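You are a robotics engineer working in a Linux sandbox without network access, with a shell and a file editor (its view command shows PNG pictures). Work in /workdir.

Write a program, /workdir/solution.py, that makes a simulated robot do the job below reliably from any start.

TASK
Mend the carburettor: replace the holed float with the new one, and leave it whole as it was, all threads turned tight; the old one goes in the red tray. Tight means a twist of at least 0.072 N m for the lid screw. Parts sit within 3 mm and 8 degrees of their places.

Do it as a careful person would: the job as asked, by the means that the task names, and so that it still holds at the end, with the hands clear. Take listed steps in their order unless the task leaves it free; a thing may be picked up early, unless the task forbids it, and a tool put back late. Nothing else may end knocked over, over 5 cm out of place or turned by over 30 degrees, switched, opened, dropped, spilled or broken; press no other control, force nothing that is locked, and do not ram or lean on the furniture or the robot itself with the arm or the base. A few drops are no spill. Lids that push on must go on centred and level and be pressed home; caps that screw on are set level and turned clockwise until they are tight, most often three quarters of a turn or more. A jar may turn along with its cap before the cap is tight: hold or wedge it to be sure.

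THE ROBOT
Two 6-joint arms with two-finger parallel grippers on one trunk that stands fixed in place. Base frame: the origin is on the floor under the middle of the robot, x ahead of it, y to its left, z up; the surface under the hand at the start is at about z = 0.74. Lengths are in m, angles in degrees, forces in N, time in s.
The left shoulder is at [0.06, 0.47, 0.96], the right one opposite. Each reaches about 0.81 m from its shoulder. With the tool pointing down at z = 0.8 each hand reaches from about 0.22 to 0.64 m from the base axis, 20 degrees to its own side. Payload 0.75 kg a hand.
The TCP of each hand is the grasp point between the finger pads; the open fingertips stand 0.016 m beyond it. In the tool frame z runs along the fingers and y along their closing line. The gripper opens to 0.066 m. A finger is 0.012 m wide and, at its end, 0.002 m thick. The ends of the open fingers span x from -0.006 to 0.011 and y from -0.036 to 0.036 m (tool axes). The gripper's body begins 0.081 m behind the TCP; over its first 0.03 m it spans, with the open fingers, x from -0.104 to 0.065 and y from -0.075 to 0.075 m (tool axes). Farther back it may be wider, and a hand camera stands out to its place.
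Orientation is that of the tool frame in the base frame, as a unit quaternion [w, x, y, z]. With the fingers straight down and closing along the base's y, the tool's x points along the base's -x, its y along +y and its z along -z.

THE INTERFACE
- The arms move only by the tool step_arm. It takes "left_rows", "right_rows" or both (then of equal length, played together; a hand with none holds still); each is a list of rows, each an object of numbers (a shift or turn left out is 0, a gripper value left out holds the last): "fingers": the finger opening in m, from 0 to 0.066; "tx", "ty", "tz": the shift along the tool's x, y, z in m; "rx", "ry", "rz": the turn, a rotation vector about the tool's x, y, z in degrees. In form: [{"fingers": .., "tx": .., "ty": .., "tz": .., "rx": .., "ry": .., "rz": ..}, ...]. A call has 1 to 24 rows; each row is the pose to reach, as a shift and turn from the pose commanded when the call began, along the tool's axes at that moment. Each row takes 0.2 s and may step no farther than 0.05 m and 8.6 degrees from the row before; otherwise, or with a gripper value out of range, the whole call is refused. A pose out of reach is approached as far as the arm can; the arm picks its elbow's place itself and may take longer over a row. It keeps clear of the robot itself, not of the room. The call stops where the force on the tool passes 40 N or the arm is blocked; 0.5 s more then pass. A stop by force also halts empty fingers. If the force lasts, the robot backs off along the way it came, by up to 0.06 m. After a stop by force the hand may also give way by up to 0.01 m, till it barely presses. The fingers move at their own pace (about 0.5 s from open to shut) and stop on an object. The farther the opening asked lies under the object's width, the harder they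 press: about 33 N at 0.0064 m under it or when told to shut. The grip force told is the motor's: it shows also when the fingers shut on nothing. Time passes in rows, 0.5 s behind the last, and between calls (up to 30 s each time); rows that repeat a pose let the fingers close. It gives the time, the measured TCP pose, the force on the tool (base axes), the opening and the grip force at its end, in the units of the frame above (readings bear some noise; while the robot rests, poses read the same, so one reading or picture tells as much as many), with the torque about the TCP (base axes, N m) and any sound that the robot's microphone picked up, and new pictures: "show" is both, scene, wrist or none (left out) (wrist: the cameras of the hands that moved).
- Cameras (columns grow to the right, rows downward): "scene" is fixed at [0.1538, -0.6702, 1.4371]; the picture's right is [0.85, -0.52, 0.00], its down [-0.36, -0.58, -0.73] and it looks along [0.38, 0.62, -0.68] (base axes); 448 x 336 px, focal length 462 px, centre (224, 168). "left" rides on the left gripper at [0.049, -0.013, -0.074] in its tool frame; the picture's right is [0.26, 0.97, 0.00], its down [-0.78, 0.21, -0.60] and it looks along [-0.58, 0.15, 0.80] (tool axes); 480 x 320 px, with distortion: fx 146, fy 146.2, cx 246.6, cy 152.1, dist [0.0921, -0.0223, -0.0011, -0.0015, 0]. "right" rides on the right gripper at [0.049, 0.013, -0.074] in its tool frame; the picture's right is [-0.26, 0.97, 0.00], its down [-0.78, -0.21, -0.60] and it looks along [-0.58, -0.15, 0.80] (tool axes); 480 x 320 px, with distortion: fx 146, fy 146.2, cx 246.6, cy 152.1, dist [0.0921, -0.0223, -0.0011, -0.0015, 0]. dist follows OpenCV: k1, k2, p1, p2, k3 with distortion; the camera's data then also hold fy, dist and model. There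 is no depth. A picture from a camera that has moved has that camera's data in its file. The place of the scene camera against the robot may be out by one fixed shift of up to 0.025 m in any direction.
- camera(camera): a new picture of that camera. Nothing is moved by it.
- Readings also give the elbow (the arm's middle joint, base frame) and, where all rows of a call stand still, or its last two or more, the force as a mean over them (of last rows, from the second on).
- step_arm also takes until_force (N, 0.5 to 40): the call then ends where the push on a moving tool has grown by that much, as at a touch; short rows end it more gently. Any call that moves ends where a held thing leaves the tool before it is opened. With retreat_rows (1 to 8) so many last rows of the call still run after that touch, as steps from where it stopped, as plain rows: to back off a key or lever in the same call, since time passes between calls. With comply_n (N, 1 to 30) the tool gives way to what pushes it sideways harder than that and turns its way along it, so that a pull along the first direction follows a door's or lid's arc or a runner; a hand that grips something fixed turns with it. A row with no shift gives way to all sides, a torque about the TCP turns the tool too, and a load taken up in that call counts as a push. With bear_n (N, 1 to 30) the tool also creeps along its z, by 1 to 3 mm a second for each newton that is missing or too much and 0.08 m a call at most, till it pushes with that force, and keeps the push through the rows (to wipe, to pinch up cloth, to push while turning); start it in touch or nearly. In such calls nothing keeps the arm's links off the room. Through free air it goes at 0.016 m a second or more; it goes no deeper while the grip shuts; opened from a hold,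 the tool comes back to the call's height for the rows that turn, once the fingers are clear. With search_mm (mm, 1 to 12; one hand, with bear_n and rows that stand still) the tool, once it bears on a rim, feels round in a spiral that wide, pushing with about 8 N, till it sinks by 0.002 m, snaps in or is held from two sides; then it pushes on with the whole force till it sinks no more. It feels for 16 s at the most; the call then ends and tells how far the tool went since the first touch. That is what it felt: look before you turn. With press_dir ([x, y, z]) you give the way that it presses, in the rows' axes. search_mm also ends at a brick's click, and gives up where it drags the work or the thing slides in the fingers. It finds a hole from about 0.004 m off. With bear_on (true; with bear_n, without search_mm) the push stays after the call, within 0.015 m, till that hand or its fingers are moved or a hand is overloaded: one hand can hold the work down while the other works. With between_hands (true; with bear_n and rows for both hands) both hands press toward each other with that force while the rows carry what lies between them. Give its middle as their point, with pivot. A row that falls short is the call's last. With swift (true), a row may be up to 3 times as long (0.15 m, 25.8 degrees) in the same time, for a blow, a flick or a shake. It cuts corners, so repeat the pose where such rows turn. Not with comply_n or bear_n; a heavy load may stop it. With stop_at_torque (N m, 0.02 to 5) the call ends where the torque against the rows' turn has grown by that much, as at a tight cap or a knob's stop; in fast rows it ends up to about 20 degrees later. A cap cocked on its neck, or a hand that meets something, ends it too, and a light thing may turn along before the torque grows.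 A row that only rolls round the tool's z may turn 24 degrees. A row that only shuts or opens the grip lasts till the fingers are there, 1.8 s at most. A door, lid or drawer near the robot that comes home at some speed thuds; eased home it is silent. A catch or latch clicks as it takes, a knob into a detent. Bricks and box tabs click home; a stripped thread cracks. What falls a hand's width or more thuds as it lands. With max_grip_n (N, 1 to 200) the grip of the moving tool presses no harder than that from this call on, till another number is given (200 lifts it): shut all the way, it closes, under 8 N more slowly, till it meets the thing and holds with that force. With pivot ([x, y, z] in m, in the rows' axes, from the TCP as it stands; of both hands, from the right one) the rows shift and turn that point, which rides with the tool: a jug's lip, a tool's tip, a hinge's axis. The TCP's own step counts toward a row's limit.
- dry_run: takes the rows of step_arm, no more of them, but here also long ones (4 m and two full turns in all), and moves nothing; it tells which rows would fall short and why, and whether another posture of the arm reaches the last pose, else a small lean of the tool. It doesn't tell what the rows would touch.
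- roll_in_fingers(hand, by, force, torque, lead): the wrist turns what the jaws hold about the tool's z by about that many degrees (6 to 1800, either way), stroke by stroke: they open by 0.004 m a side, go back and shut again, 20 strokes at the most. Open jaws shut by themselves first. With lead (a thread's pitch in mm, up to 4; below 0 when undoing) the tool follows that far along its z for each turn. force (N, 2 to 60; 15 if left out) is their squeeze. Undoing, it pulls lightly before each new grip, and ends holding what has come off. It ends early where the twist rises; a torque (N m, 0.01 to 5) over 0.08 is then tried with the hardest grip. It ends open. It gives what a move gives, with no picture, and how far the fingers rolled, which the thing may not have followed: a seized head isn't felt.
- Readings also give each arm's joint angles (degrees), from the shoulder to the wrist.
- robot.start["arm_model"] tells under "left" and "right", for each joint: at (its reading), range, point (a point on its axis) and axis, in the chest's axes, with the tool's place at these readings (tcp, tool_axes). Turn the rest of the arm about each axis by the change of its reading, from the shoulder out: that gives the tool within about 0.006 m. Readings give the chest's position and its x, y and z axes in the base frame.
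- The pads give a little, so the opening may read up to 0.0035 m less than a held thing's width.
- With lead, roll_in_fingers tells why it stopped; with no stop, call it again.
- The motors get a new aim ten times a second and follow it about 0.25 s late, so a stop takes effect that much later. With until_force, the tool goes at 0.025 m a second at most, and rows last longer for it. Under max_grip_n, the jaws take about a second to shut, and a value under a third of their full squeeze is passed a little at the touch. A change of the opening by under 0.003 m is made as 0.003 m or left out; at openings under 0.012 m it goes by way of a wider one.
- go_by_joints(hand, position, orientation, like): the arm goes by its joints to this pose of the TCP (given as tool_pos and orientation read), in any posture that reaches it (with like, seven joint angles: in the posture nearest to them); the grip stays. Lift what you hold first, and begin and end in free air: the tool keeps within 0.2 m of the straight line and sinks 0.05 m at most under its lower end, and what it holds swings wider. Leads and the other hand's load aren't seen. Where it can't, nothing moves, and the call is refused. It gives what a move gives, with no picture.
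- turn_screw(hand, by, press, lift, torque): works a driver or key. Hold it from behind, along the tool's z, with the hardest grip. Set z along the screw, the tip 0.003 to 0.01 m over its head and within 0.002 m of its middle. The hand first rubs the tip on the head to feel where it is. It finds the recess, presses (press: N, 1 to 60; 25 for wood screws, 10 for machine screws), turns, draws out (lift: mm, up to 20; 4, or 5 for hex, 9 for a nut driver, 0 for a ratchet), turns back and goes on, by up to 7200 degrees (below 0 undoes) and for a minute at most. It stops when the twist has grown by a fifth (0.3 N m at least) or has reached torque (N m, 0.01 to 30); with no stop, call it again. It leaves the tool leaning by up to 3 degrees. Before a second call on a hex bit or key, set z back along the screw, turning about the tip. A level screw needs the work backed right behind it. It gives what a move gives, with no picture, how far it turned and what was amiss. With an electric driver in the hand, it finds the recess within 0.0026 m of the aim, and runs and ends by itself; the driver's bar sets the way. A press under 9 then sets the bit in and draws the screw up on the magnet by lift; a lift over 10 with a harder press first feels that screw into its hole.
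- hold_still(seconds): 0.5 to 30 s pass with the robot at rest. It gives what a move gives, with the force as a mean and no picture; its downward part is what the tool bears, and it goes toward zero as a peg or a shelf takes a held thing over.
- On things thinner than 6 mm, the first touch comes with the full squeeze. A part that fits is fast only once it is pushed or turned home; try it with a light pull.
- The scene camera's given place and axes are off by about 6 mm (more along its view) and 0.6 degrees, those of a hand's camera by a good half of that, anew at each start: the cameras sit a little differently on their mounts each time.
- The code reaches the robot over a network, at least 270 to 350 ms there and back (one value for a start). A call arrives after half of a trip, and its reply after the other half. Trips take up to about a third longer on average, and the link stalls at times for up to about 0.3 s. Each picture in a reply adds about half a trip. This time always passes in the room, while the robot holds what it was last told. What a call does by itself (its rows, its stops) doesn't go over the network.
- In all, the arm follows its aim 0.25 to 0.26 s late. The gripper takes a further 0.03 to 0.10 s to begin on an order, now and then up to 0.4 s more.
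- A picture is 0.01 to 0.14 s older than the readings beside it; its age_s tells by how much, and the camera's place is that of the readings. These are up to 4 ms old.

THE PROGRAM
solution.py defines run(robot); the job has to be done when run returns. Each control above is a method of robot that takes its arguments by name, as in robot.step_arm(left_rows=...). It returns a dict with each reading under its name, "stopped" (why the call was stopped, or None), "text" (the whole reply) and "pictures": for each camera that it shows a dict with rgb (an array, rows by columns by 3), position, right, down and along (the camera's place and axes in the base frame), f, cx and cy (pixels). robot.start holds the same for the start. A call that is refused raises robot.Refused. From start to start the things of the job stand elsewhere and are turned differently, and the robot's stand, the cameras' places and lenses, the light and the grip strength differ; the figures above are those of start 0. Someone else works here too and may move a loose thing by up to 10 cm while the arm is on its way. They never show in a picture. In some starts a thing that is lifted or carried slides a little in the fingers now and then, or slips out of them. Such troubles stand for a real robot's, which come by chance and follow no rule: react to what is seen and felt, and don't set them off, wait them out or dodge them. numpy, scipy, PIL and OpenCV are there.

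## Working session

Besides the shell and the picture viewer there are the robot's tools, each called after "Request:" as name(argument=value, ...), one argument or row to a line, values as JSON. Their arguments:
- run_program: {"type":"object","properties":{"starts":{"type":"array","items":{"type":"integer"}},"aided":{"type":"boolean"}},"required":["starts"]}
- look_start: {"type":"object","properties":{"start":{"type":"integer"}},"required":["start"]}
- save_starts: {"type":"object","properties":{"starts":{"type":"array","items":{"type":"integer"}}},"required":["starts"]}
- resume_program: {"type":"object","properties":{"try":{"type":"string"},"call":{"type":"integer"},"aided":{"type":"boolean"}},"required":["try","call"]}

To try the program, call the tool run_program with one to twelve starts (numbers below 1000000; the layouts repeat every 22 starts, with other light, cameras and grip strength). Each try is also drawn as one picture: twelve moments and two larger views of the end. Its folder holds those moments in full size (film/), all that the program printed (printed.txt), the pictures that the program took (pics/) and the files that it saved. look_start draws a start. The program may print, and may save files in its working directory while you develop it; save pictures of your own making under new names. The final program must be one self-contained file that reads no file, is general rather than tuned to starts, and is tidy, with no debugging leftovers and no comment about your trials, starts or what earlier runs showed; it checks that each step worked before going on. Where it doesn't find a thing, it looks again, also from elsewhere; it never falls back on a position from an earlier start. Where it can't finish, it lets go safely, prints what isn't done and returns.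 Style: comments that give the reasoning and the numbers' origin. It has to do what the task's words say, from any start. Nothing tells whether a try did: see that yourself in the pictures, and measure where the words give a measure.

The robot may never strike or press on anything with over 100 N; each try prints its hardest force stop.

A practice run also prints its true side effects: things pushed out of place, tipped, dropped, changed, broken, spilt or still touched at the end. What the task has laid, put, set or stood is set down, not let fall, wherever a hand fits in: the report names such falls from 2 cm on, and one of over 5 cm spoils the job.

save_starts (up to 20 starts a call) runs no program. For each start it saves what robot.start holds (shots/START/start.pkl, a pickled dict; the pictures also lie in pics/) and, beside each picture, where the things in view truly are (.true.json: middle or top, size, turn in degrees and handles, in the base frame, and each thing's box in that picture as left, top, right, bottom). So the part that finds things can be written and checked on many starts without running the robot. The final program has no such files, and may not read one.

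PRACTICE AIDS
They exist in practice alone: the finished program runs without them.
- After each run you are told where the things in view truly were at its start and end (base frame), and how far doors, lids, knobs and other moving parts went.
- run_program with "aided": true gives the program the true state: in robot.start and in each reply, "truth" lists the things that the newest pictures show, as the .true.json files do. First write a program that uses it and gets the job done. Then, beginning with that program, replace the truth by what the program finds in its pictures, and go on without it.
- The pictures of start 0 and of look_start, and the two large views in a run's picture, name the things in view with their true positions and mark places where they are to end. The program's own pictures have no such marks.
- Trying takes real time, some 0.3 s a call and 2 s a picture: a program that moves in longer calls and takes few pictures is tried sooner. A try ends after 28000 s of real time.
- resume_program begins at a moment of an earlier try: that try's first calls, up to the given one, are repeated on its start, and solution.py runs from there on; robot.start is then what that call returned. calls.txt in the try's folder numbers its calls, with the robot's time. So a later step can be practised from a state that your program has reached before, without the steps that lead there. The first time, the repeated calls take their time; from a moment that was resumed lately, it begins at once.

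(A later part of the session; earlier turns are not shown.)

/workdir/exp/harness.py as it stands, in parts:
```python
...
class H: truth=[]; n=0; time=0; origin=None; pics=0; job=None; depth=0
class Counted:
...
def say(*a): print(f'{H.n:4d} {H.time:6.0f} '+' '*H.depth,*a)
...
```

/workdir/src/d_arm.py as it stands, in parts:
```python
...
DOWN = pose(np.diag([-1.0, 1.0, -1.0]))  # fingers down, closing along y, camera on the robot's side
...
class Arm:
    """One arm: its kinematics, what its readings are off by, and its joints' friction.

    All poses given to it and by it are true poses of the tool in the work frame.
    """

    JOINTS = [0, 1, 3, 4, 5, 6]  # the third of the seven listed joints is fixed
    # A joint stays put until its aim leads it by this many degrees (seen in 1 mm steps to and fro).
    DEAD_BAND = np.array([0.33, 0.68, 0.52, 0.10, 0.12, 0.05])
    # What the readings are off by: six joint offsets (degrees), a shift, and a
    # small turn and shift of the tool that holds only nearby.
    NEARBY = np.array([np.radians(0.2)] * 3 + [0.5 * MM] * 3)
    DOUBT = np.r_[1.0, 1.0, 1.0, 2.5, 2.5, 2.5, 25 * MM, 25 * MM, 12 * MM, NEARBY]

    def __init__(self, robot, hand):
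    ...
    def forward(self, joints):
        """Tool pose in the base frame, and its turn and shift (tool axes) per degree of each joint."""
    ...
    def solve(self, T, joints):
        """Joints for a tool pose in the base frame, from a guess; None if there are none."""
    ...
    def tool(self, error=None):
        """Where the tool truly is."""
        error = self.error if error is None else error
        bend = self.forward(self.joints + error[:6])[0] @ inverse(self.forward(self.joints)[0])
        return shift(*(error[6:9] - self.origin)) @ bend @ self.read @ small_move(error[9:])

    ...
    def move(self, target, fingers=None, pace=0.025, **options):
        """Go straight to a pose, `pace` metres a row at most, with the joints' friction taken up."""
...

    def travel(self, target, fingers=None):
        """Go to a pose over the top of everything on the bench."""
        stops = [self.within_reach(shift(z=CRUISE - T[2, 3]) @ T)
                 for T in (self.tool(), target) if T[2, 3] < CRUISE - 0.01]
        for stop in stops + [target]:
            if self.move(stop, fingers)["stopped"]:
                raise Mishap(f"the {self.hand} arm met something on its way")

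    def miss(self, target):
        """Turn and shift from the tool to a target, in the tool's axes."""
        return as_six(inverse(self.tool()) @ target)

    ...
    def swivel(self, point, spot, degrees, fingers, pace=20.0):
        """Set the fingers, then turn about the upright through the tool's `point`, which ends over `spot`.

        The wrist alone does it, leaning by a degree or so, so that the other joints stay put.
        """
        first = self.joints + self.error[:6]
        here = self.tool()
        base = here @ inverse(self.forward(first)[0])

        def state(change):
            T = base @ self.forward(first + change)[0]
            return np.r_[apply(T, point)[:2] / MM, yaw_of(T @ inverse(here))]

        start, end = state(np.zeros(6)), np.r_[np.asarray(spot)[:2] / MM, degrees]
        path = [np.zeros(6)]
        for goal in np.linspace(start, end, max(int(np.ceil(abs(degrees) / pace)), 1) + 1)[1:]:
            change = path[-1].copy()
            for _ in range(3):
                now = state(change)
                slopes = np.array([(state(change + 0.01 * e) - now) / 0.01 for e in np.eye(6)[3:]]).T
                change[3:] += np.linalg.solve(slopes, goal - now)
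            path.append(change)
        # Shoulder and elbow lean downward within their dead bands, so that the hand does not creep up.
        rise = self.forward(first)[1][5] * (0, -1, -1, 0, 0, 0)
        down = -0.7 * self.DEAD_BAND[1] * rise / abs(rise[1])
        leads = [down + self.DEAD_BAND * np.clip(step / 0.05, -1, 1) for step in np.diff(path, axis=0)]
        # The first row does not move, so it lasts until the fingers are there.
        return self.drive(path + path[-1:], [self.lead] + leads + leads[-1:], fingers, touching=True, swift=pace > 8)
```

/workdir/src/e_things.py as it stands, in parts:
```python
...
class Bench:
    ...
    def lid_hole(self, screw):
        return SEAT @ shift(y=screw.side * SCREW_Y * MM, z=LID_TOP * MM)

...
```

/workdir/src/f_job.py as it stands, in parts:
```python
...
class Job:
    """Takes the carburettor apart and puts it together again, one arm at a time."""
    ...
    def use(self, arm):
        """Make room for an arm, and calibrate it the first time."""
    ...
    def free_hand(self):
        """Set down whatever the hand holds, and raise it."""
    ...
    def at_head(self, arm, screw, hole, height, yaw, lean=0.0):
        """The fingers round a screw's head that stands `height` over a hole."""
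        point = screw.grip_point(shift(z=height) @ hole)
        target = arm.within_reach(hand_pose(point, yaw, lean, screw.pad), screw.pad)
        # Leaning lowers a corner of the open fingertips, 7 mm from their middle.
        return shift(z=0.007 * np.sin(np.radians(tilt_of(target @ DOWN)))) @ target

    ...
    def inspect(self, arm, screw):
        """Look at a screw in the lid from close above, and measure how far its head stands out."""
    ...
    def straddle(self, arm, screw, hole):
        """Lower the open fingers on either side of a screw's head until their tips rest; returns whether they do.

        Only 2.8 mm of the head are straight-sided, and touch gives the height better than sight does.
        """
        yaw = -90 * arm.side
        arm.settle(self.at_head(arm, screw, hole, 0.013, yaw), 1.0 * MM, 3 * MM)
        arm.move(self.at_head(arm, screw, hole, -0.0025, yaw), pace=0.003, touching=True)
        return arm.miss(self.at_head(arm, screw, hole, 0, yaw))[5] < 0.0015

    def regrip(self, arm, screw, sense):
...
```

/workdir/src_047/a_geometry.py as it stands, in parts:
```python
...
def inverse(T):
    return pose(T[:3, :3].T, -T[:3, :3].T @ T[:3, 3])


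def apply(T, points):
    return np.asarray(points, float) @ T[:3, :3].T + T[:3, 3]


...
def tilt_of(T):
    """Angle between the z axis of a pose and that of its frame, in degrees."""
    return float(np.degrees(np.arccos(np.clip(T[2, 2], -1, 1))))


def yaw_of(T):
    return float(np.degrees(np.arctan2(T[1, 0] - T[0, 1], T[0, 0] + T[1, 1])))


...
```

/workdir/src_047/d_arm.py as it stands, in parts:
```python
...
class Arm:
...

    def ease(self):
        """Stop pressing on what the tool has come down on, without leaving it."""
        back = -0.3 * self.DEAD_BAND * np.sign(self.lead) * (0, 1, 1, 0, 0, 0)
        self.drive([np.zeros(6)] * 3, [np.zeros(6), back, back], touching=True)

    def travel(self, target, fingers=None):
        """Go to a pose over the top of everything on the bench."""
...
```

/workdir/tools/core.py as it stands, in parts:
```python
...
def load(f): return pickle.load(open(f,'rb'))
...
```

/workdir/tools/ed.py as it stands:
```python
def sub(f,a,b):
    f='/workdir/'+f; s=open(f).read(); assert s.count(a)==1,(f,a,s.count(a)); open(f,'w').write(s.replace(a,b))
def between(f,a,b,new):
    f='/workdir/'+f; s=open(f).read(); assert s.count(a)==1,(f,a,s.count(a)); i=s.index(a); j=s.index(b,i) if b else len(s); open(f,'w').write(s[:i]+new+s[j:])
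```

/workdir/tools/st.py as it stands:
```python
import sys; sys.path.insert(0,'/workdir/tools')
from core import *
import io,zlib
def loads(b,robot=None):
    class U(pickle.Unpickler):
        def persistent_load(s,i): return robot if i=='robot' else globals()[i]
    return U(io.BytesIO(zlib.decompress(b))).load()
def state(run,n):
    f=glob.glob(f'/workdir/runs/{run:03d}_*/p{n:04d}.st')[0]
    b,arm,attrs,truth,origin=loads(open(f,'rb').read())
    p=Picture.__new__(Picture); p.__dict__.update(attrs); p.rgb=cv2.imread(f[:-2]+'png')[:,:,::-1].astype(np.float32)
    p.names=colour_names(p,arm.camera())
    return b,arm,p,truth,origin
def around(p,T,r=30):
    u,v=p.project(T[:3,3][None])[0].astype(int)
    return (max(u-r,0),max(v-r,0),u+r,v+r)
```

```bash
cd /workdir && cat >> exp/harness.py <<'E'
_drive=Arm.drive
def drive(arm,path,leads,fingers=None,touching=False,**k):
    j,l,b,T=arm.joints,arm.lead.copy(),arm.read,arm.tool()
    r=_drive(arm,path,leads,fingers,touching,**k)
    g=arm.solve(arm.forward(j)[0]@inverse(b)@arm.read,arm.joints)
    with open('drives.pkl','ab') as f: pickle.dump(dict(n=H.n,hand=arm.hand,j=j,lead=l,path=np.array(path),leads=np.array(leads),gone=(arm.joints if g is None else g)-j,touch=touching,stop=r['stopped'],held=arm.held and arm.held.name,T0=T,T1=arm.tool(),f=r[arm.hand+'_ft_force'],k=k),f)
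    return r
Arm.drive=drive
E
PYTHONPATH=tools python - <<'E'
from ed import *
sub('src/d_arm.py','down = -0.7 * self.DEAD_BAND[1]','down = -self.BEAR * self.DEAD_BAND[1]')
sub('src/d_arm.py','    JOINTS = [0,','    BEAR = 0.7\n    JOINTS = [0,')
sub('src/d_arm.py','    def travel(self','''    def ease(self):
        """Stop pressing on what the tool has come down on, without leaving it."""
        back = -0.3 * self.DEAD_BAND * np.sign(self.lead) * (0, 1, 1, 0, 0, 0)
        self.drive([np.zeros(6)] * 3, [np.zeros(6), back, back], touching=True)

    def travel(self''')
sub('src/f_job.py','''pace=0.003, touching=True)
''','''pace=0.003, touching=True)
        arm.ease()
''')
E
cat > exp/bear.py <<'E'

def run(robot):
    robot=Counted(robot); job=Job(robot); arm=job.arms[0]; b=job.bench
    job.use(arm)
    rng=np.random.default_rng(1)
    for screw in b.screws:
        hole=b.lid_hole(screw); job.inspect(arm,screw)
        for k in range(8):
            T=job.at_head(arm,screw,hole,[.03,.014][k%2],-90*arm.side)
            arm.move(T,pace=[.003,.006][k//4]); say('vert',k,arm.miss(T)[3:]*1000)
        for bear in (0,.35,.7):
            Arm.BEAR=bear; job.inspect(arm,screw); job.straddle(arm,screw,hole); out=[]
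            for k in range(6):
                for deg,f in ((-90*arm.side+44-yaw_of(arm.tool()@DOWN),.014),(-88,0)):
                    arm.swivel(screw.pad,hole[:3,3],deg,f)
                    out.append(np.r_[(apply(arm.tool(),screw.pad)-hole[:3,3])*1000,tilt_of(arm.tool()@DOWN)])
            out=np.array(out); print('BEAR',bear,screw.name,'z',out[:,2],'xy',np.linalg.norm(out[:,:2],axis=1),'tilt',out[:,3])
    job.free_hand()
    for k in range(20): print()
E
python tools/mk.py bear
```

```text
(no output)
```

Request:
run_program(
  starts=[0,18,44,1],
  aided=true,
)

```text
start 0: the program ran to its end; ended at 322 s after 156 calls; force stops 0; side effects: none; picture: runs/049_start0/film.png
truly, at the start (base frame, m): new float middle [0.333, -0.094, 0.766], turned -22.0 degrees; float chamber lid middle [0.433, -0.14, 0.821], turned -90.0 degrees; lid screw middle [0.433, -0.171, 0.806], turned -90.0 degrees; red tray top [0.479, 0.005, 0.744], turned -81.0 degrees; red tray middle [0.479, 0.005, 0.751], turned 99.0 degrees; cross screwdriver middle [0.312, -0.281, 0.755], turned 67.0 degrees; screw block middle [0.494, -0.257, 0.746], turned -110.0 degrees; carburettor leaflet middle [0.652, -0.156, 0.873], turned -89.0 degrees; finned head middle [0.348, -0.5, 0.755], turned -90.0 degrees; new barrel middle [0.506, -0.515, 0.778], turned -90.0 degrees
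truly, at the end (base frame, m): new float middle [0.333, -0.094, 0.766], turned -22.0 degrees; float chamber lid middle [0.433, -0.14, 0.821], turned -90.0 degrees; lid screw middle [0.433, -0.109, 0.806], turned -121.0 degrees; lid screw middle [0.433, -0.171, 0.806], turned -110.0 degrees; red tray top [0.479, 0.005, 0.744], turned -81.0 degrees; red tray middle [0.479, 0.005, 0.751], turned 99.0 degrees; screw block middle [0.494, -0.257, 0.746], turned -110.0 degrees; carburettor leaflet middle [0.652, -0.156, 0.873], turned -89.0 degrees; cross screwdriver middle [0.312, -0.281, 0.755], turned 67.0 degrees; new barrel middle [0.506, -0.515, 0.778], turned -90.0 degrees
ew z [3.5 3.2 3.3 3.4 3.1 3.3 3.2 3.4 3.4 3.4 3.5 3.2] xy [1.6 0.6 0.6 0.5 0.5 2.  1.2 0.8 0.4 0.9 0.4 0.6] tilt [0.4 1.1 0.2 1.2 0.2 1.  0.2 1.4 0.6 1.3 0.7 1.5]
  68    136  look r [ -1.1 -25.7 103.6] yaw 90 lean 0.3 101/105 True corr [-0.4  0.5  0. ] 0.2
  68    136  lift 0.0 expected 0.0 right screw est [  0.  -31.   66.3] y0 t0 ERR [0.  0.  0.3] true y-107 t0
  72    143  straddle True [-1.8 -1.2  3.2]
BEAR 0.7 right screw z [3.4 3.4 3.6 3.5 3.5 3.6 3.4 4.2 3.7 4.7 4.2 4.7] xy [5.9 0.5 5.5 0.6 5.1 0.6 3.4 0.7 3.1 1.4 1.4 1.1] tilt [0.9 0.5 1.4 1.6 2.2 2.7 3.3 3.4 4.4 3.8 4.6 3.8]
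  88    178  look r [  0.2  32.5 119.3] yaw 90 lean 0.3 178/186 True corr [-0.3 -0.6 -2. ] 0.5
  90    181  look r [  0.7  35.7 101.5] yaw 91 lean 0.4 171/177 True corr [1.  0.9 1.5] 0.1
  90    181  lift 0.0 expected 0.0 left screw est [ 0.  31.  66.3] y0 t0 ERR [ 0.  -0.   0.3] true y-90 t0
  91    184  vert 0 [-1.  -2.6 -6.6]
  92    186  vert 1 [ 0.3 -1.1  0.5]
  93    189  vert 2 [-1.5 -0.  -3. ]
  94    191  vert 3 [-0.5  1.   1.8]
  95    193  vert 4 [ 0.2 -1.6 -1.7]
  96    195  vert 5 [ 0.7 -1.3  1.3]
  97    198  vert 6 [ 0.7 -0.2 -1.4]
  98    200  vert 7 [-0.5  0.5  3.1]
 101    202  look r [  0.4  34.5 100.9] yaw 90 lean 0.4 169/175 True corr [0.4 0.3 0.4] 0.1
 101    202  lift 0.3 expected 0.0 left screw est [ 0.  31.  66.6] y0 t0 ERR [ 0.  -0.   0.6] true y-90 t0
 103    207  straddle True [1.6 1.9 4. ]
BEAR 0 left screw z [ 5.3  6.1  7.3  7.3  7.4  7.5  7.9  8.9  9.6  9.6 10.6 10.6] xy [0.8 1.7 1.2 1.6 1.8 0.6 1.3 0.8 1.4 0.6 0.4 1.1] tilt [1.1 0.9 1.1 0.9 0.8 0.9 1.1 0.9 1.2 1.2 1.7 1.3]
 119    241  look r [ -0.6  34.2 101.1] yaw 90 lean 0.2 170/174 True corr [0.4 0.1 0.4] 0.2
 119    241  lift 0.4 expected 0.3 left screw est [ 0.  31.  66.7] y0 t0 ERR [ 0.  -0.   0.7] true y-120 t0
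 121    246  straddle True [-1.  -1.2  2.7]
BEAR 0.35 left screw z [2.6 2.7 2.7 2.8 2.7 3.3 2.9 3.4 2.9 3.5 3.4 4.2] xy [2.1 1.  1.6 0.6 1.7 0.8 1.4 0.9 1.1 0.4 2.5 0.3] tilt [0.7 0.5 0.7 0.5 0.9 0.6 0.6 0.6 0.6 0.7 1.  0.7]
 137    281  look r [ -1.2  35.2 103.2] yaw 90 lean 0.1 171/176 True corr [0.1 0.3 0.4] 0.2
 137    281  lift 0.7 expected 0.4 left screw est [ 0. 31. 67.] y0 t0 ERR [ 0. -0.  1.] true y-120 t0
 142    289  straddle True [-0.8 -0.4  2.7]
BEAR 0.7 left screw z [2.6 2.6 2.7 2.8 2.8 3.  2.9 2.9 3.1 3.5 3.3 3.8] xy [2.4 0.5 2.1 0.3 1.5 0.5 1.8 0.9 1.7 0.2 1.4 1.4] tilt [0.6 0.7 1.  0.8 1.4 1.3 1.9 1.5 2.6 2.1 2.9 2.3]
 154    318  > free_hand

start 18: the program ran to its end; ended at 337 s after 165 calls; force stops 0; side effects: none; picture: runs/049_start18/film.png
truly, at the start (base frame, m): new float middle [0.464, 0.064, 0.766], turned 105.0 degrees; float chamber lid middle [0.433, -0.09, 0.821], turned -90.0 degrees; lid screw middle [0.433, -0.121, 0.806], turned -90.0 degrees; red tray top [0.338, 0.015, 0.744], turned 152.0 degrees; red tray middle [0.338, 0.015, 0.751], turned -28.0 degrees; cross screwdriver middle [0.343, -0.245, 0.755], turned 41.0 degrees; screw block middle [0.562, -0.177, 0.746], turned -90.0 degrees; finned head middle [0.348, -0.45, 0.755], turned -90.0 degrees
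truly, at the end (base frame, m): new float middle [0.464, 0.064, 0.766], turned 105.0 degrees; float chamber lid middle [0.433, -0.09, 0.821], turned -90.0 degrees; lid screw middle [0.433, -0.059, 0.806], turned -103.0 degrees; lid screw middle [0.433, -0.121, 0.806], turned -103.0 degrees; red tray top [0.338, 0.015, 0.744], turned 152.0 degrees; red tray middle [0.338, 0.015, 0.751], turned -28.0 degrees; screw block middle [0.562, -0.177, 0.746], turned -90.0 degrees; cross screwdriver middle [0.343, -0.245, 0.755], turned 41.0 degrees; carburettor leaflet middle [0.722, -0.154, 0.873], turned -95.0 degrees; new barrel middle [0.506, -0.465, 0.778], turned -90.0 degrees
[0.8 0.  4.8]
BEAR 0.35 right screw z [4.9 4.9 5.1 5.1 5.  5.1 5.3 5.2 5.2 5.6 6.3 7.1] xy [1.1 0.5 0.3 0.9 0.5 1.7 0.7 1.2 2.1 1.2 1.8 2.2] tilt [1.3 0.6 1.1 0.7 1.  0.9 0.8 0.9 1.5 0.9 1.4 0.8]
  69    138  look r [  2.9 -25.7 104.2] yaw 90 lean 0.5 111/113 True corr [-0.   0.   0.1] 0.0
  69    138  lift -0.2 expected 0.0 right screw est [  0.  -31.   66.1] y0 t0 ERR [0.  0.  0.1] true y-100 t0
  72    144  straddle True [-1.5 -0.   3.2]
BEAR 0.7 right screw z [2.6 2.8 2.6 3.  2.8 2.8 2.9 3.  2.5 2.9 2.8 4. ] xy [1.3 0.5 0.8 0.2 0.3 0.5 0.5 1.2 0.6 0.8 0.8 0.2] tilt [0.3 1.1 0.4 1.2 0.5 1.4 0.7 1.4 0.9 1.7 1.3 2.2]
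  88    180  look r [  1.6  33.5 120.8] yaw 90 lean 0.4 193/197 True corr [ 0.1 -0.1 -0.6] 0.3
  90    183  look r [  0.9  34.5 100.3] yaw 90 lean 0.4 184/188 True corr [0.3 0.5 0.4] 0.1
  90    183  lift 0.6 expected 0.0 left screw est [ 0.  31.  66.9] y0 t0 ERR [0.  0.  0.9] true y-90 t0
  91    186  vert 0 [-2.2 -0.6 -6.9]
  92    188  vert 1 [-0.8 -1.9 -0.6]
  93    191  vert 2 [-0.4 -0.8 -2.9]
  94    194  vert 3 [0.8 0.1 2.6]
  95    196  vert 4 [-0.6 -0.3 -2.6]
  96    198  vert 5 [0.3 0.9 3.3]
  97    200  vert 6 [-1.4 -1.2 -3.6]
  98    202  vert 7 [-1.1 -0.6 -2.5]
 101    205  look r [-1.1 32.6 94.3] yaw 90 lean 0.9 189/197 True corr [0.1 0.4 0.1] 0.2
 101    205  lift 0.1 expected 0.6 left screw est [ 0.  31.  66.4] y0 t0 ERR [0.  0.  0.4] true y-90 t0
 107    214  straddle True [-0.  -1.2  2.5]
BEAR 0 left screw z [2.3 3.4 2.7 3.3 3.  3.3 2.5 3.6 2.3 3.2 2.3 2.7] xy [1.8 0.5 1.9 0.8 2.2 0.3 3.1 0.2 1.9 1.3 0.5 0.5] tilt [0.6 0.9 0.7 0.9 0.9 0.8 0.9 1.1 0.3 1.2 0.3 1.4]
 123    250  look r [ -1.   35.  104.8] yaw 90 lean 0.1 190/196 True corr [-0.2  0.3  0.1] 0.2
 123    250  lift 0.7 expected 0.1 left screw est [ 0. 31. 67.] y0 t0 ERR [0. 0. 1.] true y-98 t0
 126    256  straddle True [ 0.5 -0.9  2.3]
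BEAR 0.35 left screw z [2.4 2.5 2.5 2.6 2.2 3.  2.6 3.5 2.4 3.2 2.6 3.5] xy [2.5 0.7 2.6 0.8 4.4 0.9 0.8 0.1 2.8 0.8 0.5 0.1] tilt [0.4 1.5 0.6 2.2 1.1 3.3 2.3 3.5 2.6 4.4 3.3 4.4]
 142    291  look r [  1.7  34.  104.4] yaw 90 lean 0.1 187/192 True corr [0.2 0.2 0. ] 0.2
 142    291  lift 0.7 expected 0.7 left screw est [ 0. 31. 67.] y0 t0 ERR [0. 0. 1.] true y-101 t0
 151    305  straddle True [-1.7 -1.4  3.9]
BEAR 0.7 left screw z [3.4 3.9 3.2 3.7 2.9 3.4 3.2 3.4 2.7 3.4 3.4 3.9] xy [3.1 1.2 3.1 1.3 2.7 1.8 2.6 1.1 2.9 0.5 2.5 1.7] tilt [1.2 0.8 1.1 0.3 1.1 0.2 1.5 0.3 1.6 1.  2.4 1.3]
 163    334  > free_hand

start 44: the program ran to its end; ended at 319 s after 153 calls; force stops 0; side effects: none; picture: runs/049_start44/film.png
truly, at the start (base frame, m): new float middle [0.333, -0.094, 0.766], turned -22.0 degrees; float chamber lid middle [0.433, -0.14, 0.821], turned -90.0 degrees; lid screw middle [0.433, -0.109, 0.806], turned -90.0 degrees; lid screw middle [0.433, -0.171, 0.806], turned -90.0 degrees; red tray top [0.479, 0.005, 0.744], turned -81.0 degrees; screw block middle [0.494, -0.257, 0.746], turned -110.0 degrees; cross screwdriver middle [0.312, -0.281, 0.755], turned 67.0 degrees; new barrel middle [0.506, -0.515, 0.778], turned -90.0 degrees; carburettor leaflet middle [0.652, -0.156, 0.873], turned -89.0 degrees; finned head middle [0.348, -0.5, 0.755], turned -90.0 degrees; red tray middle [0.479, 0.005, 0.751], turned 99.0 degrees; new piston middle [0.433, -0.625, 0.762], turned -90.0 degrees; brass washer middle [0.328, -0.61, 0.757], turned -90.0 degrees; black plug cap middle [0.518, -0.625, 0.761], turned -90.0 degrees; head nut middle [0.276, -0.61, 0.754], turned -90.0 degrees
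truly, at the end (base frame, m): new float middle [0.333, -0.094, 0.766], turned -22.0 degrees; float chamber lid middle [0.433, -0.14, 0.821], turned -90.0 degrees; lid screw middle [0.433, -0.109, 0.806], turned -92.0 degrees; lid screw middle [0.433, -0.171, 0.806], turned -97.0 degrees; red tray top [0.479, 0.005, 0.744], turned -81.0 degrees; red tray middle [0.479, 0.005, 0.751], turned 99.0 degrees; screw block middle [0.494, -0.257, 0.746], turned -110.0 degrees; carburettor leaflet middle [0.652, -0.156, 0.873], turned -89.0 degrees; cross screwdriver middle [0.312, -0.281, 0.755], turned 67.0 degrees; finned head middle [0.348, -0.5, 0.755], turned -90.0 degrees; new barrel middle [0.506, -0.515, 0.778], turned -90.0 degrees
tilt [0.6 0.3 1.1 1.1 1.9 1.9 2.8 2.  2.8 2.1 2.9 2.1]
  67    134  look r [ -0.8 -27.2 101. ] yaw 90 lean 0.1 97/101 True corr [-0.2  0.5  0.1] 0.2
  67    134  lift -0.1 expected 0.0 right screw est [  0.  -31.   66.2] y0 t0 ERR [0.  0.  0.2] true y-95 t0
  70    140  straddle True [ 0.6 -0.   2.3]
BEAR 0.7 right screw z [2.4 2.6 2.6 2.7 2.5 3.1 3.4 3.5 3.5 3.7 3.7 3.8] xy [4.4 0.2 3.9 0.7 0.6 0.3 0.7 1.1 1.8 0.9 0.3 0.5] tilt [0.6 0.8 1.5 1.6 2.5 1.7 2.5 1.9 2.8 1.9 2.6 2. ]
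  86    176  look r [  0.7  33.4 120.1] yaw 90 lean 0.0 157/161 True corr [0.1 0.  0.1] 0.2
  88    179  look r [  0.7  33.2 100.9] yaw 90 lean 0.1 161/162 True corr [-0.1  0.2  0.2] 0.1
  88    179  lift 0.1 expected 0.0 left screw est [ 0.  31.  66.4] y0 t0 ERR [ 0.  -0.   0.4] true y-90 t0
  89    182  vert 0 [-0.1  0.3 -2.7]
  90    185  vert 1 [-0.2  1.   2.7]
  91    187  vert 2 [-0.5  0.6 -0.4]
  92    190  vert 3 [-0.5  0.2  1.6]
  93    192  vert 4 [ 0.5 -0.2 -2.1]
  94    194  vert 5 [0.3 0.8 3.8]
  95    196  vert 6 [0.8 0.1 1.8]
  96    198  vert 7 [ 0.6  0.4 -0.4]
  99    201  look r [ -0.8  33.4 100.2] yaw 90 lean 0.5 156/160 True corr [-0.1  0.1  0.6] 0.2
  99    201  lift 0.0 expected 0.1 left screw est [ 0.  31.  66.3] y0 t0 ERR [ 0.  -0.   0.3] true y-90 t0
 101    205  straddle True [ 0.3 -0.6  2.2]
BEAR 0 left screw z [2.2 2.1 2.1 2.1 2.2 2.4 2.4 2.3 2.4 2.4 2.6 2.4] xy [0.8 0.4 0.8 0.3 0.7 0.8 0.4 0.5 0.3 0.4 0.5 0.1] tilt [0.4 0.6 0.6 0.8 0.4 0.6 0.4 0.8 0.5 0.8 0.5 0.7]
 117    240  look r [  1.6  33.9 104.1] yaw 90 lean 0.3 158/165 True corr [ 0.1 -0.1  0.4] 0.1
 117    240  lift 0.7 expected 0.0 left screw est [ 0. 31. 67.] y0 t0 ERR [ 0. -0.  1.] true y-91 t0
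 121    248  straddle False [0.1 0.7 5.3]
 133    276  !! None stopped in row 7 (right hand): the held thing left the tool; the commanded pose is now the measured one
BEAR 0.35 left screw z [5.3 5.2 5.1 4.9 4.9 4.8 4.9 4.9 5.  5.2 5.3 6.6] xy [1.  0.4 0.9 0.9 1.7 0.4 1.  0.2 0.1 0.  0.7 0.8] tilt [0.6 0.6 0.8 0.3 1.1 0.6 0.9 0.5 0.8 0.5 1.2 0.7]
 137    282  look r [ -0.2  33.3 102.5] yaw 90 lean 0.2 159/163 True corr [0.1 0.2 0.3] 0.2
 137    282  lift 0.3 expected 0.7 left screw est [ 0.  31.  66.6] y0 t0 ERR [ 0.  -0.   0.6] true y-91 t0
 139    287  straddle True [0.1 0.8 4.5]
BEAR 0.7 left screw z [4.6 5.  4.8 5.2 4.9 4.7 4.8 4.1 4.3 4.2 4.2 4.4] xy [1.4 0.  1.  0.2 0.8 0.8 0.8 0.2 0.5 0.4 1.  1.4] tilt [0.9 1.1 0.8 1.  0.4 1.  0.6 1.1 0.6 1.1 0.7 1.3]
 151    316  > free_hand

start 1: the program ran to its end; ended at 338 s after 171 calls; force stops 0; side effects: none; picture: runs/049_start1/film.png
truly, at the start (base frame, m): new float middle [0.557, 0.128, 0.766], turned -132.0 degrees; float chamber lid middle [0.483, -0.09, 0.821], turned -90.0 degrees; red tray top [0.468, 0.036, 0.744], turned 7.0 degrees; cross screwdriver middle [0.407, -0.251, 0.755], turned 80.0 degrees; screw block middle [0.483, -0.251, 0.746], turned -81.0 degrees; red tray middle [0.468, 0.036, 0.751], turned -173.0 degrees; finned head middle [0.398, -0.45, 0.755], turned -90.0 degrees; new barrel middle [0.556, -0.465, 0.778], turned -90.0 degrees; carburettor leaflet middle [0.752, -0.12, 0.873], turned -74.0 degrees
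truly, at the end (base frame, m): new float middle [0.557, 0.128, 0.766], turned -132.0 degrees; float chamber lid middle [0.483, -0.09, 0.821], turned -90.0 degrees; lid screw middle [0.483, -0.059, 0.806], turned -102.0 degrees; lid screw middle [0.483, -0.121, 0.806], turned -105.0 degrees; red tray top [0.468, 0.036, 0.744], turned 7.0 degrees; red tray middle [0.468, 0.036, 0.751], turned -173.0 degrees; screw block middle [0.483, -0.251, 0.746], turned -81.0 degrees; cross screwdriver middle [0.407, -0.251, 0.755], turned 80.0 degrees; carburettor leaflet middle [0.752, -0.12, 0.873], turned -74.0 degrees; finned head middle [0.398, -0.45, 0.755], turned -90.0 degrees; new barrel middle [0.556, -0.465, 0.778], turned -90.0 degrees
crew z [ 7.7  8.8  8.7  8.9  9.8 10.9 11.3 11.2 12.1 12.4 13.  14.6] xy [0.8 1.5 0.9 1.6 1.9 1.  0.9 1.3 1.1 1.1 1.2 1.5] tilt [0.7 0.5 0.7 0.4 0.7 0.5 0.9 0.4 1.2 0.4 1.6 0.4]
  74    141  look r [ -0.8 -27.3 101.7] yaw 90 lean 0.5 96/101 True corr [ 0.2  0.  -0.1] 0.1
  74    141  lift -0.8 expected 0.0 right screw est [  0.  -31.   65.5] y0 t0 ERR [ 0.   0.  -0.5] true y-99 t0
  81    152  straddle True [0.7 0.1 3.6]
BEAR 0.7 right screw z [3.8 4.  3.6 3.9 3.  3.1 3.  2.9 2.8 2.8 2.8 2.9] xy [0.2 0.2 0.9 1.2 2.2 1.  0.7 1.4 0.9 0.6 1.4 0.2] tilt [0.5 0.6 0.5 0.4 0.4 0.3 0.6 0.3 0.7 0.5 0.9 0.6]
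  97    186  look r [  0.6  35.3 123. ] yaw 90 lean 0.1 162/165 True corr [-0.2  0.3 -0.3] 0.2
  99    189  look r [-2.6 33.2 89.3] yaw 90 lean 0.9 160/169 True corr [-0.   0.2 -0. ] 0.1
  99    189  lift 0.4 expected 0.0 left screw est [ 0.  31.  66.7] y0 t0 ERR [0.  0.  0.7] true y-90 t0
 100    193  vert 0 [-0.6 -2.2 -3.1]
 101    196  vert 1 [0.8 0.6 0.4]
 102    198  vert 2 [-0.4  0.6  1. ]
 103    201  vert 3 [-0.9 -0.8  3.8]
 104    203  vert 4 [-0.4 -0.3 -0.7]
 105    205  vert 5 [-1.  -0.1 -2.4]
 106    207  vert 6 [0.8 1.8 3.7]
 107    209  vert 7 [ 0.4  0.2 -5.5]
 111    214  look r [ 0.5 34.5 96.8] yaw 90 lean 0.2 163/167 True corr [ 0.1  0.2 -0.2] 0.1
 111    214  lift 0.4 expected 0.4 left screw est [ 0.  31.  66.7] y0 t0 ERR [0.  0.  0.7] true y-90 t0
 113    218  straddle False [2.1 3.3 7.6]
BEAR 0 left screw z [7.4 7.5 4.7 4.2 2.5 2.6 2.3 2.8 2.5 3.2 2.8 3.6] xy [1.5 2.5 1.1 2.1 1.5 1.6 4.8 1.3 3.4 2.2 2.3 1.5] tilt [0.5 1.3 0.6 1.  0.5 1.  0.2 1.8 1.1 2.9 2.2 3.5]
 129    253  look r [  1.3  36.4 104.3] yaw 90 lean 0.7 170/171 True corr [0.1 0.2 0.1] 0.1
 129    253  lift 0.4 expected 0.4 left screw est [ 0.  31.  66.7] y0 t0 ERR [0.  0.  0.7] true y-99 t0
 134    261  straddle True [1.  0.9 5.2]
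BEAR 0.35 left screw z [ 7.3  7.9  6.5  8.7 12.9 17.6 16.6 15.6 15.3 15.4 10.9 10.9] xy [0.6 1.  0.6 1.9 1.3 0.6 1.7 0.1 0.2 0.6 0.6 0.9] tilt [0.4 1.  0.5 0.9 0.3 0.9 1.1 0.7 0.8 0.8 0.8 0.9]
 149    294  look r [  1.6  37.  100.7] yaw 90 lean 0.9 173/175 True corr [-0.1  0.1  0.1] 0.2
 149    294  lift 0.2 expected 0.4 left screw est [ 0.  31.  66.5] y0 t0 ERR [0.  0.  0.5] true y-99 t0
 157    306  straddle True [ 2.  -0.1  2.7]
BEAR 0.7 left screw z [2.5 2.8 2.8 3.2 2.9 3.5 2.6 3.2 2.9 3.6 2.6 3.7] xy [2.  0.6 0.9 0.5 2.3 0.7 0.1 0.6 2.7 0.4 0.8 1.7] tilt [1.  1.7 1.4 2.2 2.  2.5 1.9 3.1 2.8 4.1 3.8 4.7]
 169    334  > free_hand
```

```bash
cd /workdir/tools && cat > dr.py <<'E'
from st import *
def drives(d):
    out=[];f=open(glob.glob(f'/workdir/runs/{d}*/drives.pkl')[0],'rb')
    while True:
        try: out.append(pickle.load(f))
        except EOFError: return out
E
cat > t13.py <<'E'
from dr import *
np.set_printoptions(precision=2,suppress=True,linewidth=200)
D=drives(sys.argv[1]); lo,hi=int(sys.argv[2]),int(sys.argv[3])
L=None
for d in D:
    if d['n']<lo or d['n']>hi: continue
    if L is None: L=d['lead'].copy()
    cmd=d['path'][-1]+d['leads'][-1]-d['lead']
    L=L+cmd-d['gone']
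    print(d['n'],'T' if d['touch'] else ' ',len(d['path']),'path',d['path'][-1][1:3],'gone',d['gone'][1:3],'L',L[1:3],'est',d['leads'][-1][1:3],'z %.1f'%(d['T1'][2,3]*1000),'f',d['f'])
E
python t13.py 049_start1/../049_start1 97 150 2>&1 | head -60 || true
```

```text
97   6 path [-0.32 -1.89] gone [-0.02 -1.76] L [-0.98 -0.65] est [-0.68 -0.52] z 113.1 f [-1.5, -2.9, -2.3]
98   6 path [0.72 1.07] gone [1.23 0.58] L [0.17 0.88] est [0.68 0.52] z 98.2 f [1.7, 2.3, 2.7]
100   4 path [-0.56  0.3 ] gone [0.01 0.49] L [-1.25  0.7 ] est [-0.68  0.52] z 94.2 f [8.5, 9.9, -1.1]
102   2 path [-0.45  0.  ] gone [-0.24  0.13] L [-1.1   0.23] est [-0.88  0.  ] z 95.9 f [9.9, 9.6, -2.1]
103   2 path [-0.32  0.  ] gone [-0.31  0.18] L [-1.1   0.19] est [-0.68  0.  ] z 98.0 f [1.9, 2.3, -2.1]
104   2 path [-0.14  0.  ] gone [-0.06 -0.02] L [-1.19  0.39] est [-0.68  0.  ] z 98.7 f [6.8, 7.6, -1.6]
105   2 path [0. 0.] gone [ 0.1  -0.11] L [-0.52  0.47] est [0. 0.] z 98.3 f [1.3, 1.6, -0.7]
106 T 8 path [0.98 0.9 ] gone [0.6  1.39] L [0.64 0.4 ] est [0.68 0.52] z 85.5 f [-1.9, -2.0, 2.9]
107 T 3 path [0. 0.] gone [0. 0.] L [-0.63  0.21] est [-0.2  -0.16] z 85.5 f [3.0, 3.3, -0.4]
108 T 5 path [0. 0.] gone [-0.01  0.04] L [-0.41  0.32] est [0. 0.] z 85.3 f [-0.4, -0.8, -0.5]
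109 T 7 path [0. 0.] gone [-0.07 -0.07] L [-0.35  0.44] est [0. 0.] z 86.4 f [2.7, 3.3, 1.4]
110 T 7 path [0. 0.] gone [-0.05  0.23] L [-0.37  0.13] est [0. 0.] z 85.7 f [-0.9, -0.9, -0.8]
111 T 7 path [0. 0.] gone [ 0.1  -0.31] L [-0.52  0.67] est [0. 0.] z 86.3 f [5.1, 5.2, 2.9]
112 T 7 path [0. 0.] gone [-0.12  0.3 ] L [-0.3   0.07] est [0. 0.] z 86.0 f [-2.1, -2.0, -0.7]
113 T 7 path [0. 0.] gone [ 0.05 -0.16] L [-0.47  0.52] est [0. 0.] z 86.3 f [5.2, 6.1, 2.4]
114 T 7 path [0. 0.] gone [-0.12  0.4 ] L [-0.3  -0.03] est [0. 0.] z 85.5 f [-2.8, -2.0, -0.5]
115 T 7 path [0. 0.] gone [-0.11 -0.01] L [-0.31  0.37] est [0. 0.] z 86.6 f [3.1, 3.5, 1.5]
116 T 7 path [0. 0.] gone [0.02 0.22] L [-0.44  0.15] est [0. 0.] z 85.3 f [1.0, 1.4, -0.5]
117 T 7 path [0. 0.] gone [-0.26  0.33] L [-0.16  0.04] est [0. 0.] z 86.2 f [1.2, -1.0, 5.2]
118 T 7 path [0. 0.] gone [0.08 0.03] L [-0.5   0.33] est [0. 0.] z 85.3 f [7.0, 7.8, 0.8]
119 T 7 path [0. 0.] gone [-0.11  0.14] L [-0.31  0.23] est [0. 0.] z 85.7 f [2.6, 2.3, 0.7]
121   7 path [-1.08 -0.89] gone [-0.78 -0.89] L [-1.41 -0.15] est [-0.68 -0.52] z 97.7 f [-0.2, 0.3, -3.4]
122   10 path [ 0.66 -1.86] gone [ 0.24 -1.83] L [ 0.38 -0.18] est [ 0.68 -0.52] z 104.7 f [-7.9, -9.3, -0.3]
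124   2 path [0.42 0.  ] gone [0.32 0.1 ] L [0.48 0.24] est [0.68 0.  ] z 101.2 f [-0.8, -1.9, 1.4]
125 T 9 path [1.18 1.12] gone [1.06 1.12] L [0.6  0.86] est [0.68 0.52] z 85.3 f [-0.6, 1.0, 5.4]
126 T 3 path [0. 0.] gone [-0.1   0.19] L [-0.3  -0.01] est [-0.2  -0.16] z 85.3 f [3.3, 3.3, 2.2]
127 T 5 path [0. 0.] gone [ 0.04 -0.1 ] L [-0.    0.56] est [0.24 0.12] z 85.4 f [0.4, 0.2, 2.4]
128 T 7 path [0. 0.] gone [ 0.02 -0.06] L [0.02 0.52] est [0.24 0.12] z 85.5 f [-1.2, -1.5, 1.4]
129 T 7 path [0. 0.] gone [ 0.03 -0.06] L [0.01 0.52] est [0.24 0.12] z 85.5 f [2.9, 2.9, 0.7]
130 T 7 path [0. 0.] gone [-0.18  0.34] L [0.22 0.13] est [0.24 0.12] z 85.6 f [-0.2, -1.1, 2.4]
131 T 7 path [0. 0.] gone [ 0.08 -0.06] L [-0.03  0.52] est [0.24 0.12] z 85.1 f [6.3, 8.5, 3.5]
132 T 7 path [0. 0.] gone [-0.19  0.24] L [0.23 0.22] est [0.24 0.12] z 86.0 f [0.7, 0.6, 2.9]
133 T 7 path [0. 0.] gone [-0.03  0.12] L [0.07 0.34] est [0.24 0.12] z 85.5 f [2.0, 3.8, 1.0]
134 T 7 path [0. 0.] gone [-0.11  0.05] L [0.15 0.41] est [0.24 0.12] z 86.5 f [2.6, 2.3, 1.9]
135 T 7 path [0. 0.] gone [-0.01  0.24] L [0.05 0.22] est [0.24 0.12] z 85.3 f [-2.1, -3.4, 0.4]
136 T 7 path [0. 0.] gone [-0.12  0.12] L [0.16 0.34] est [0.24 0.12] z 86.2 f [1.6, 2.4, 3.6]
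137 T 7 path [0. 0.] gone [-0.13  0.38] L [0.17 0.08] est [0.24 0.12] z 85.4 f [4.1, 5.5, 4.6]
138 T 7 path [0. 0.] gone [-0.15  0.12] L [0.19 0.34] est [0.24 0.12] z 86.5 f [1.1, 2.5, 1.2]
140   7 path [-1.08 -0.86] gone [-0.9  -0.42] L [-1.07 -0.62] est [-0.68 -0.52] z 96.6 f [0.8, 0.4, -3.7]
141   10 path [ 0.77 -2.38] gone [ 0.74 -3.07] L [0.32 0.06] est [ 0.68 -0.52] z 104.4 f [-7.9, -8.4, 0.2]
143   2 path [0.   0.74] gone [-0.01  0.67] L [-0.35  0.49] est [0.   0.52] z 101.1 f [6.7, 6.3, -1.1]
144   2 path [0.   0.23] gone [0.02 0.13] L [-0.38  0.59] est [0.   0.52] z 100.3 f [6.7, 7.4, 0.3]
145   2 path [0. 0.] gone [0.04 0.18] L [-0.4  -0.11] est [0. 0.] z 99.1 f [-4.7, -4.7, -1.7]
146   2 path [0. 0.] gone [-0.01 -0.11] L [-0.35  0.18] est [0. 0.] z 99.8 f [-3.9, -5.2, -1.6]
147   2 path [0. 0.] gone [-0.12  0.19] L [-0.24 -0.12] est [0. 0.] z 99.9 f [-1.6, 0.0, -2.2]
148   2 path [0. 0.] gone [ 0.03 -0.07] L [-0.39  0.14] est [0. 0.] z 100.0 f [5.0, 6.1, -0.4]
149   2 path [0. 0.] gone [-0.06  0.14] L [-0.3  -0.07] est [0. 0.] z 99.9 f [7.4, 7.1, -1.3]
150 T 9 path [1.24 0.74] gone [0.99 0.69] L [0.57 0.64] est [0.68 0.52] z 86.9 f [0.0, -0.2, 1.3]
```

```bash
cd /workdir/tools && sed -i "s#runs/{d}\*/#runs/{d}/#" dr.py && python t13.py 049_start1 100 135 | cut -c1-150; echo; python t13.py 049_start44 88 116 | cut -c1-150;  python - <<'E'
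import pickle
for k in (0,1,18):
    s=pickle.load(open(f'/workdir/shots/{k}/start.pkl','rb')); print(k,[x for x in s if x!='pictures'] if k==0 else '', s['right_joint angles'],s['right_ft_force'])
print(s['text'][:1500])
E
```

```text
100   13 path [-1.11 -3.05] gone [-0.42 -3.83] L [-1.38  0.26] est [-0.68 -0.52] z 113.6 f [-3.1, -2.9, -3.0]
101   8 path [-0.28  3.02] gone [0.14 2.11] L [-1.8   1.43] est [-0.68  0.52] z 101.1 f [8.5, 7.2, 0.0]
102   9 path [-0.69 -1.61] gone [-1.37 -0.46] L [-1.11 -0.76] est [-0.68 -0.52] z 117.7 f [-1.2, -0.9, -2.9]
103   9 path [1.05 1.19] gone [0.21 2.11] L [ 0.41 -0.65] est [0.68 0.52] z 104.5 f [-9.9, -9.8, -0.1]
104   6 path [ 0.55 -3.42] gone [ 0.36 -2.9 ] L [ 0.6  -1.28] est [ 0.68 -0.52] z 116.0 f [-10.6, -10.0, -1.0]
105   6 path [0.5  1.94] gone [0.85 1.71] L [ 0.25 -0.01] est [0.68 0.52] z 98.3 f [-7.0, -5.4, 0.5]
106   7 path [-0.65 -2.23] gone [ 0.01 -4.25] L [-1.43  0.96] est [-0.68 -0.52] z 120.4 f [-5.2, -4.8, -2.0]
107   7 path [-0.34  4.44] gone [-0.11  5.05] L [0.37 0.36] est [0.68 0.52] z 95.2 f [1.0, 1.3, 1.9]
109   5 path [-0.2  -0.71] gone [ 0.05 -1.89] L [-1.   1.1] est [-0.68 -0.52] z 104.4 f [-7.8, -6.5, 0.0]
110   4 path [-0.23  1.16] gone [0.18 1.06] L [-1.17  1.2 ] est [-0.68  0.52] z 97.0 f [2.9, 2.9, -0.4]
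112 T 8 path [0.12 2.17] gone [0.28 1.64] L [0.03 1.73] est [0.68 0.52] z 85.4 f [1.3, 1.3, 4.4]
113 T 3 path [0. 0.] gone [-0.16 -0.68] L [-0.54  1.21] est [-0.2  -0.16] z 90.6 f [-9.9, -9.3, 0.8]
114 T 5 path [0. 0.] gone [ 0.15 -0.24] L [-0.64  0.92] est [0. 0.] z 90.4 f [-0.7, -0.6, -0.3]
115 T 7 path [0. 0.] gone [ 0.05 -0.1 ] L [-0.54  0.78] est [0. 0.] z 90.5 f [3.9, 2.5, 0.0]
116 T 7 path [0. 0.] gone [0.23 0.07] L [-0.72  0.61] est [0. 0.] z 87.7 f [3.2, 1.4, 0.1]
117 T 7 path [0. 0.] gone [ 0.05 -0.  ] L [-0.54  0.68] est [0. 0.] z 87.2 f [6.1, 5.9, 4.9]
118 T 7 path [0. 0.] gone [0.02 0.29] L [-0.51  0.39] est [0. 0.] z 85.5 f [-0.5, -0.8, 0.1]
119 T 7 path [0. 0.] gone [-0.14  0.25] L [-0.36  0.43] est [0. 0.] z 85.6 f [-2.1, -2.0, 0.9]
120 T 7 path [0. 0.] gone [ 0.11 -0.16] L [-0.6   0.84] est [0. 0.] z 85.3 f [5.0, 6.4, 2.2]
121 T 7 path [0. 0.] gone [ 0.09 -0.25] L [-0.59  0.93] est [0. 0.] z 85.8 f [3.9, 4.5, 4.7]
122 T 7 path [0. 0.] gone [ 0.12 -0.2 ] L [-0.61  0.88] est [0. 0.] z 85.4 f [-0.3, 0.8, 0.2]
123 T 7 path [0. 0.] gone [-0.06 -0.  ] L [-0.43  0.68] est [0. 0.] z 86.2 f [-9.2, -9.0, -0.1]
124 T 7 path [0. 0.] gone [-0.02  0.14] L [-0.47  0.54] est [0. 0.] z 85.7 f [-4.2, -4.1, -0.8]
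125 T 7 path [0. 0.] gone [ 0.13 -0.39] L [-0.62  1.07] est [0. 0.] z 86.6 f [-4.3, -4.6, 0.9]
127   7 path [-0.5 -1.7] gone [ 0.11 -2.48] L [-1.78  0.94] est [-0.68 -0.52] z 98.5 f [-3.2, -2.6, -2.3]
128   10 path [-1.28  2.02] gone [-1.3  1.4] L [-0.4   0.78] est [ 0.68 -0.52] z 104.2 f [-11.0, -10.1, -1.1]
130   2 path [0.   0.69] gone [-0.05  0.73] L [-1.02  1.16] est [0.   0.52] z 101.0 f [7.0, 7.3, 0.7]
131   2 path [0. 0.] gone [ 0.17 -0.46] L [-1.24  1.14] est [0. 0.] z 101.7 f [1.9, 2.8, -0.6]
132   2 path [0.  0.3] gone [0.03 0.48] L [-1.1   1.03] est [0.   0.52] z 98.9 f [-6.3, -5.1, -1.6]
133 T 8 path [0.51 1.8 ] gone [0.25 2.04] L [-0.14  0.96] est [0.68 0.52] z 85.6 f [-2.7, -3.1, 1.5]
134 T 3 path [0. 0.] gone [-0.   -0.49] L [-1.28  1.01] est [-0.2  -0.16] z 88.2 f [-6.3, -4.7, -1.3]
135 T 5 path [0. 0.] gone [-0.09 -0.23] L [-0.75  1.03] est [0.24 0.12] z 90.3 f [0.9, 0.8, -0.4]

89   9 path [-1.17 -1.02] gone [-0.75 -1.27] L [-1.1  -0.27] est [-0.68 -0.52] z 114.0 f [-1.0, -0.7, -4.0]
90   8 path [0.76 1.28] gone [0.5  1.19] L [0.52 0.6 ] est [0.68 0.52] z 103.4 f [0.7, 0.6, 2.6]
91   8 path [-0.89 -1.01] gone [-1.04 -0.66] L [-0.69 -0.79] est [-0.68 -0.52] z 116.3 f [0.4, -0.5, -2.7]
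92   9 path [1.31 0.7 ] gone [1.26 0.48] L [0.57 0.47] est [0.68 0.52] z 102.3 f [0.3, 0.1, 2.3]
93   6 path [-1.09 -0.87] gone [-0.73 -1.13] L [-1.16 -0.3 ] est [-0.68 -0.52] z 114.6 f [-0.7, -0.3, -3.3]
94   6 path [0.8  1.32] gone [0.41 1.27] L [0.59 0.52] est [0.68 0.52] z 104.5 f [-0.2, 0.4, 1.7]
95   6 path [-0.77 -1.01] gone [-0.89 -1.18] L [-0.65 -0.34] est [-0.68 -0.52] z 118.5 f [-2.5, -2.3, -2.4]
96   6 path [1.27 1.22] gone [1.34 1.19] L [0.53 0.56] est [0.68 0.52] z 100.3 f [1.5, 0.4, 2.5]
98   4 path [-0.05 -0.01] gone [0.04 0.04] L [-0.78 -0.1 ] est [-0.61 -0.1 ] z 99.6 f [-0.1, 0.1, -3.3]
100 T 9 path [1.22 0.98] gone [1.1  0.95] L [0.72 0.58] est [0.68 0.52] z 85.2 f [0.4, 0.9, 7.4]
101 T 3 path [0. 0.] gone [ 0.1  -0.19] L [-0.39  0.07] est [-0.2  -0.16] z 85.2 f [0.3, 1.9, 1.7]
102 T 5 path [0. 0.] gone [-0.06  0.07] L [-0.02 -0.03] est [0. 0.] z 85.2 f [1.1, 1.3, -0.2]
103 T 7 path [0. 0.] gone [ 0.04 -0.08] L [-0.13  0.12] est [0. 0.] z 85.1 f [3.3, 4.7, -0.7]
104 T 7 path [0. 0.] gone [ 0.01 -0.03] L [-0.1   0.07] est [0. 0.] z 85.1 f [0.1, 0.1, 0.3]
105 T 7 path [0. 0.] gone [-0.07  0.14] L [-0.01 -0.1 ] est [0. 0.] z 85.1 f [0.5, 0.0, -0.3]
106 T 7 path [0. 0.] gone [ 0.05 -0.11] L [-0.14  0.15] est [0. 0.] z 85.2 f [-0.3, -0.9, -0.5]
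107 T 7 path [0. 0.] gone [-0.04  0.02] L [-0.05  0.02] est [0. 0.] z 85.4 f [-3.5, -3.0, -0.2]
108 T 7 path [0. 0.] gone [-0.04  0.08] L [-0.05 -0.04] est [0. 0.] z 85.4 f [0.7, 1.3, -1.8]
109 T 7 path [0. 0.] gone [ 0.05 -0.06] L [-0.13  0.11] est [0. 0.] z 85.3 f [0.2, 0.9, -0.3]
110 T 7 path [0. 0.] gone [ 0.   -0.02] L [-0.09  0.06] est [0. 0.] z 85.4 f [-0.3, 0.5, -0.9]
111 T 7 path [0. 0.] gone [-0.04  0.05] L [-0.05 -0.01] est [0. 0.] z 85.4 f [-2.9, -2.6, -0.1]
112 T 7 path [0. 0.] gone [-0.01 -0.  ] L [-0.08  0.04] est [0. 0.] z 85.6 f [1.9, 2.9, -1.1]
113 T 7 path [0. 0.] gone [ 0.11 -0.16] L [-0.19  0.2 ] est [0. 0.] z 85.4 f [-0.1, -1.1, -0.3]
115   7 path [-1.22 -0.82] gone [-0.78 -1.12] L [-1.2  -0.19] est [-0.68 -0.52] z 98.1 f [-0.4, -0.2, -3.9]
116   10 path [-0.48  0.38] gone [-0.76  0.29] L [-0.92 -0.39] est [-0.68 -0.52] z 103.7 f [-0.6, -0.5, -2.5]
0 ['stopped', 'text', 'time', 'left_tool_pos', 'left_orientation', 'left_ft_force', 'left_wrist_torque', 'left_gripper_width', 'left_grasp_force', 'left_joint angles', 'left_elbow', 'right_tool_pos', 'right_orientation', 'right_ft_force', 'right_wrist_torque', 'right_gripper_width', 'right_grasp_force', 'right_joint angles', 'right_elbow', 'chest position', 'chest axes', 'arm_model'] [35.1, 1.8, 0.0, 85.7, -0.1, 93.9, 35.0] [-0.2, -1.0, 0.1]
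1  [41.2, 9.8, 0.0, 81.3, 0.1, 90.3, 40.9] [0.3, -0.2, 0.0]
18  [49.9, 4.4, 0.0, 82.0, 0.0, 94.9, 49.6] [-0.6, 0.8, 0.6]
time: 0.0
left_tool_pos: [0.3311, 0.1222, 0.9906]
left_orientation: [-0.007, 0.003, 1.0, 0.01]
left_ft_force: [0.7, -0.7, -0.1]
left_wrist_torque: [0.0, 0.0, 0.03]
left_gripper_width: 0.066
left_grasp_force: 0.1
left_joint angles: [52.1, 17.7, 0.0, 79.4, 0.0, 84.2, 51.7]
left_elbow: [0.151, 0.3531, 1.2281]
right_tool_pos: [0.3035, -0.1815, 1.0738]
right_orientation: [-0.006, -0.002, 1.0, -0.009]
right_ft_force: [-0.6, 0.8, 0.6]
right_wrist_torque: [0.01, -0.04, -0.05]
right_gripper_width: 0.066
right_grasp_force: 0.0
right_joint angles: [49.9, 4.4, 0.0, 82.0, 0.0, 94.9, 49.6]
right_elbow: [0.1128, -0.4069, 1.2552]
chest position: [0.0, -0.0, 0.9598]
chest axes: [[1.0, 0.0, 0.0], [0.0, 1.0, 0.0], [0.0, 0.0, 1.0]]
```

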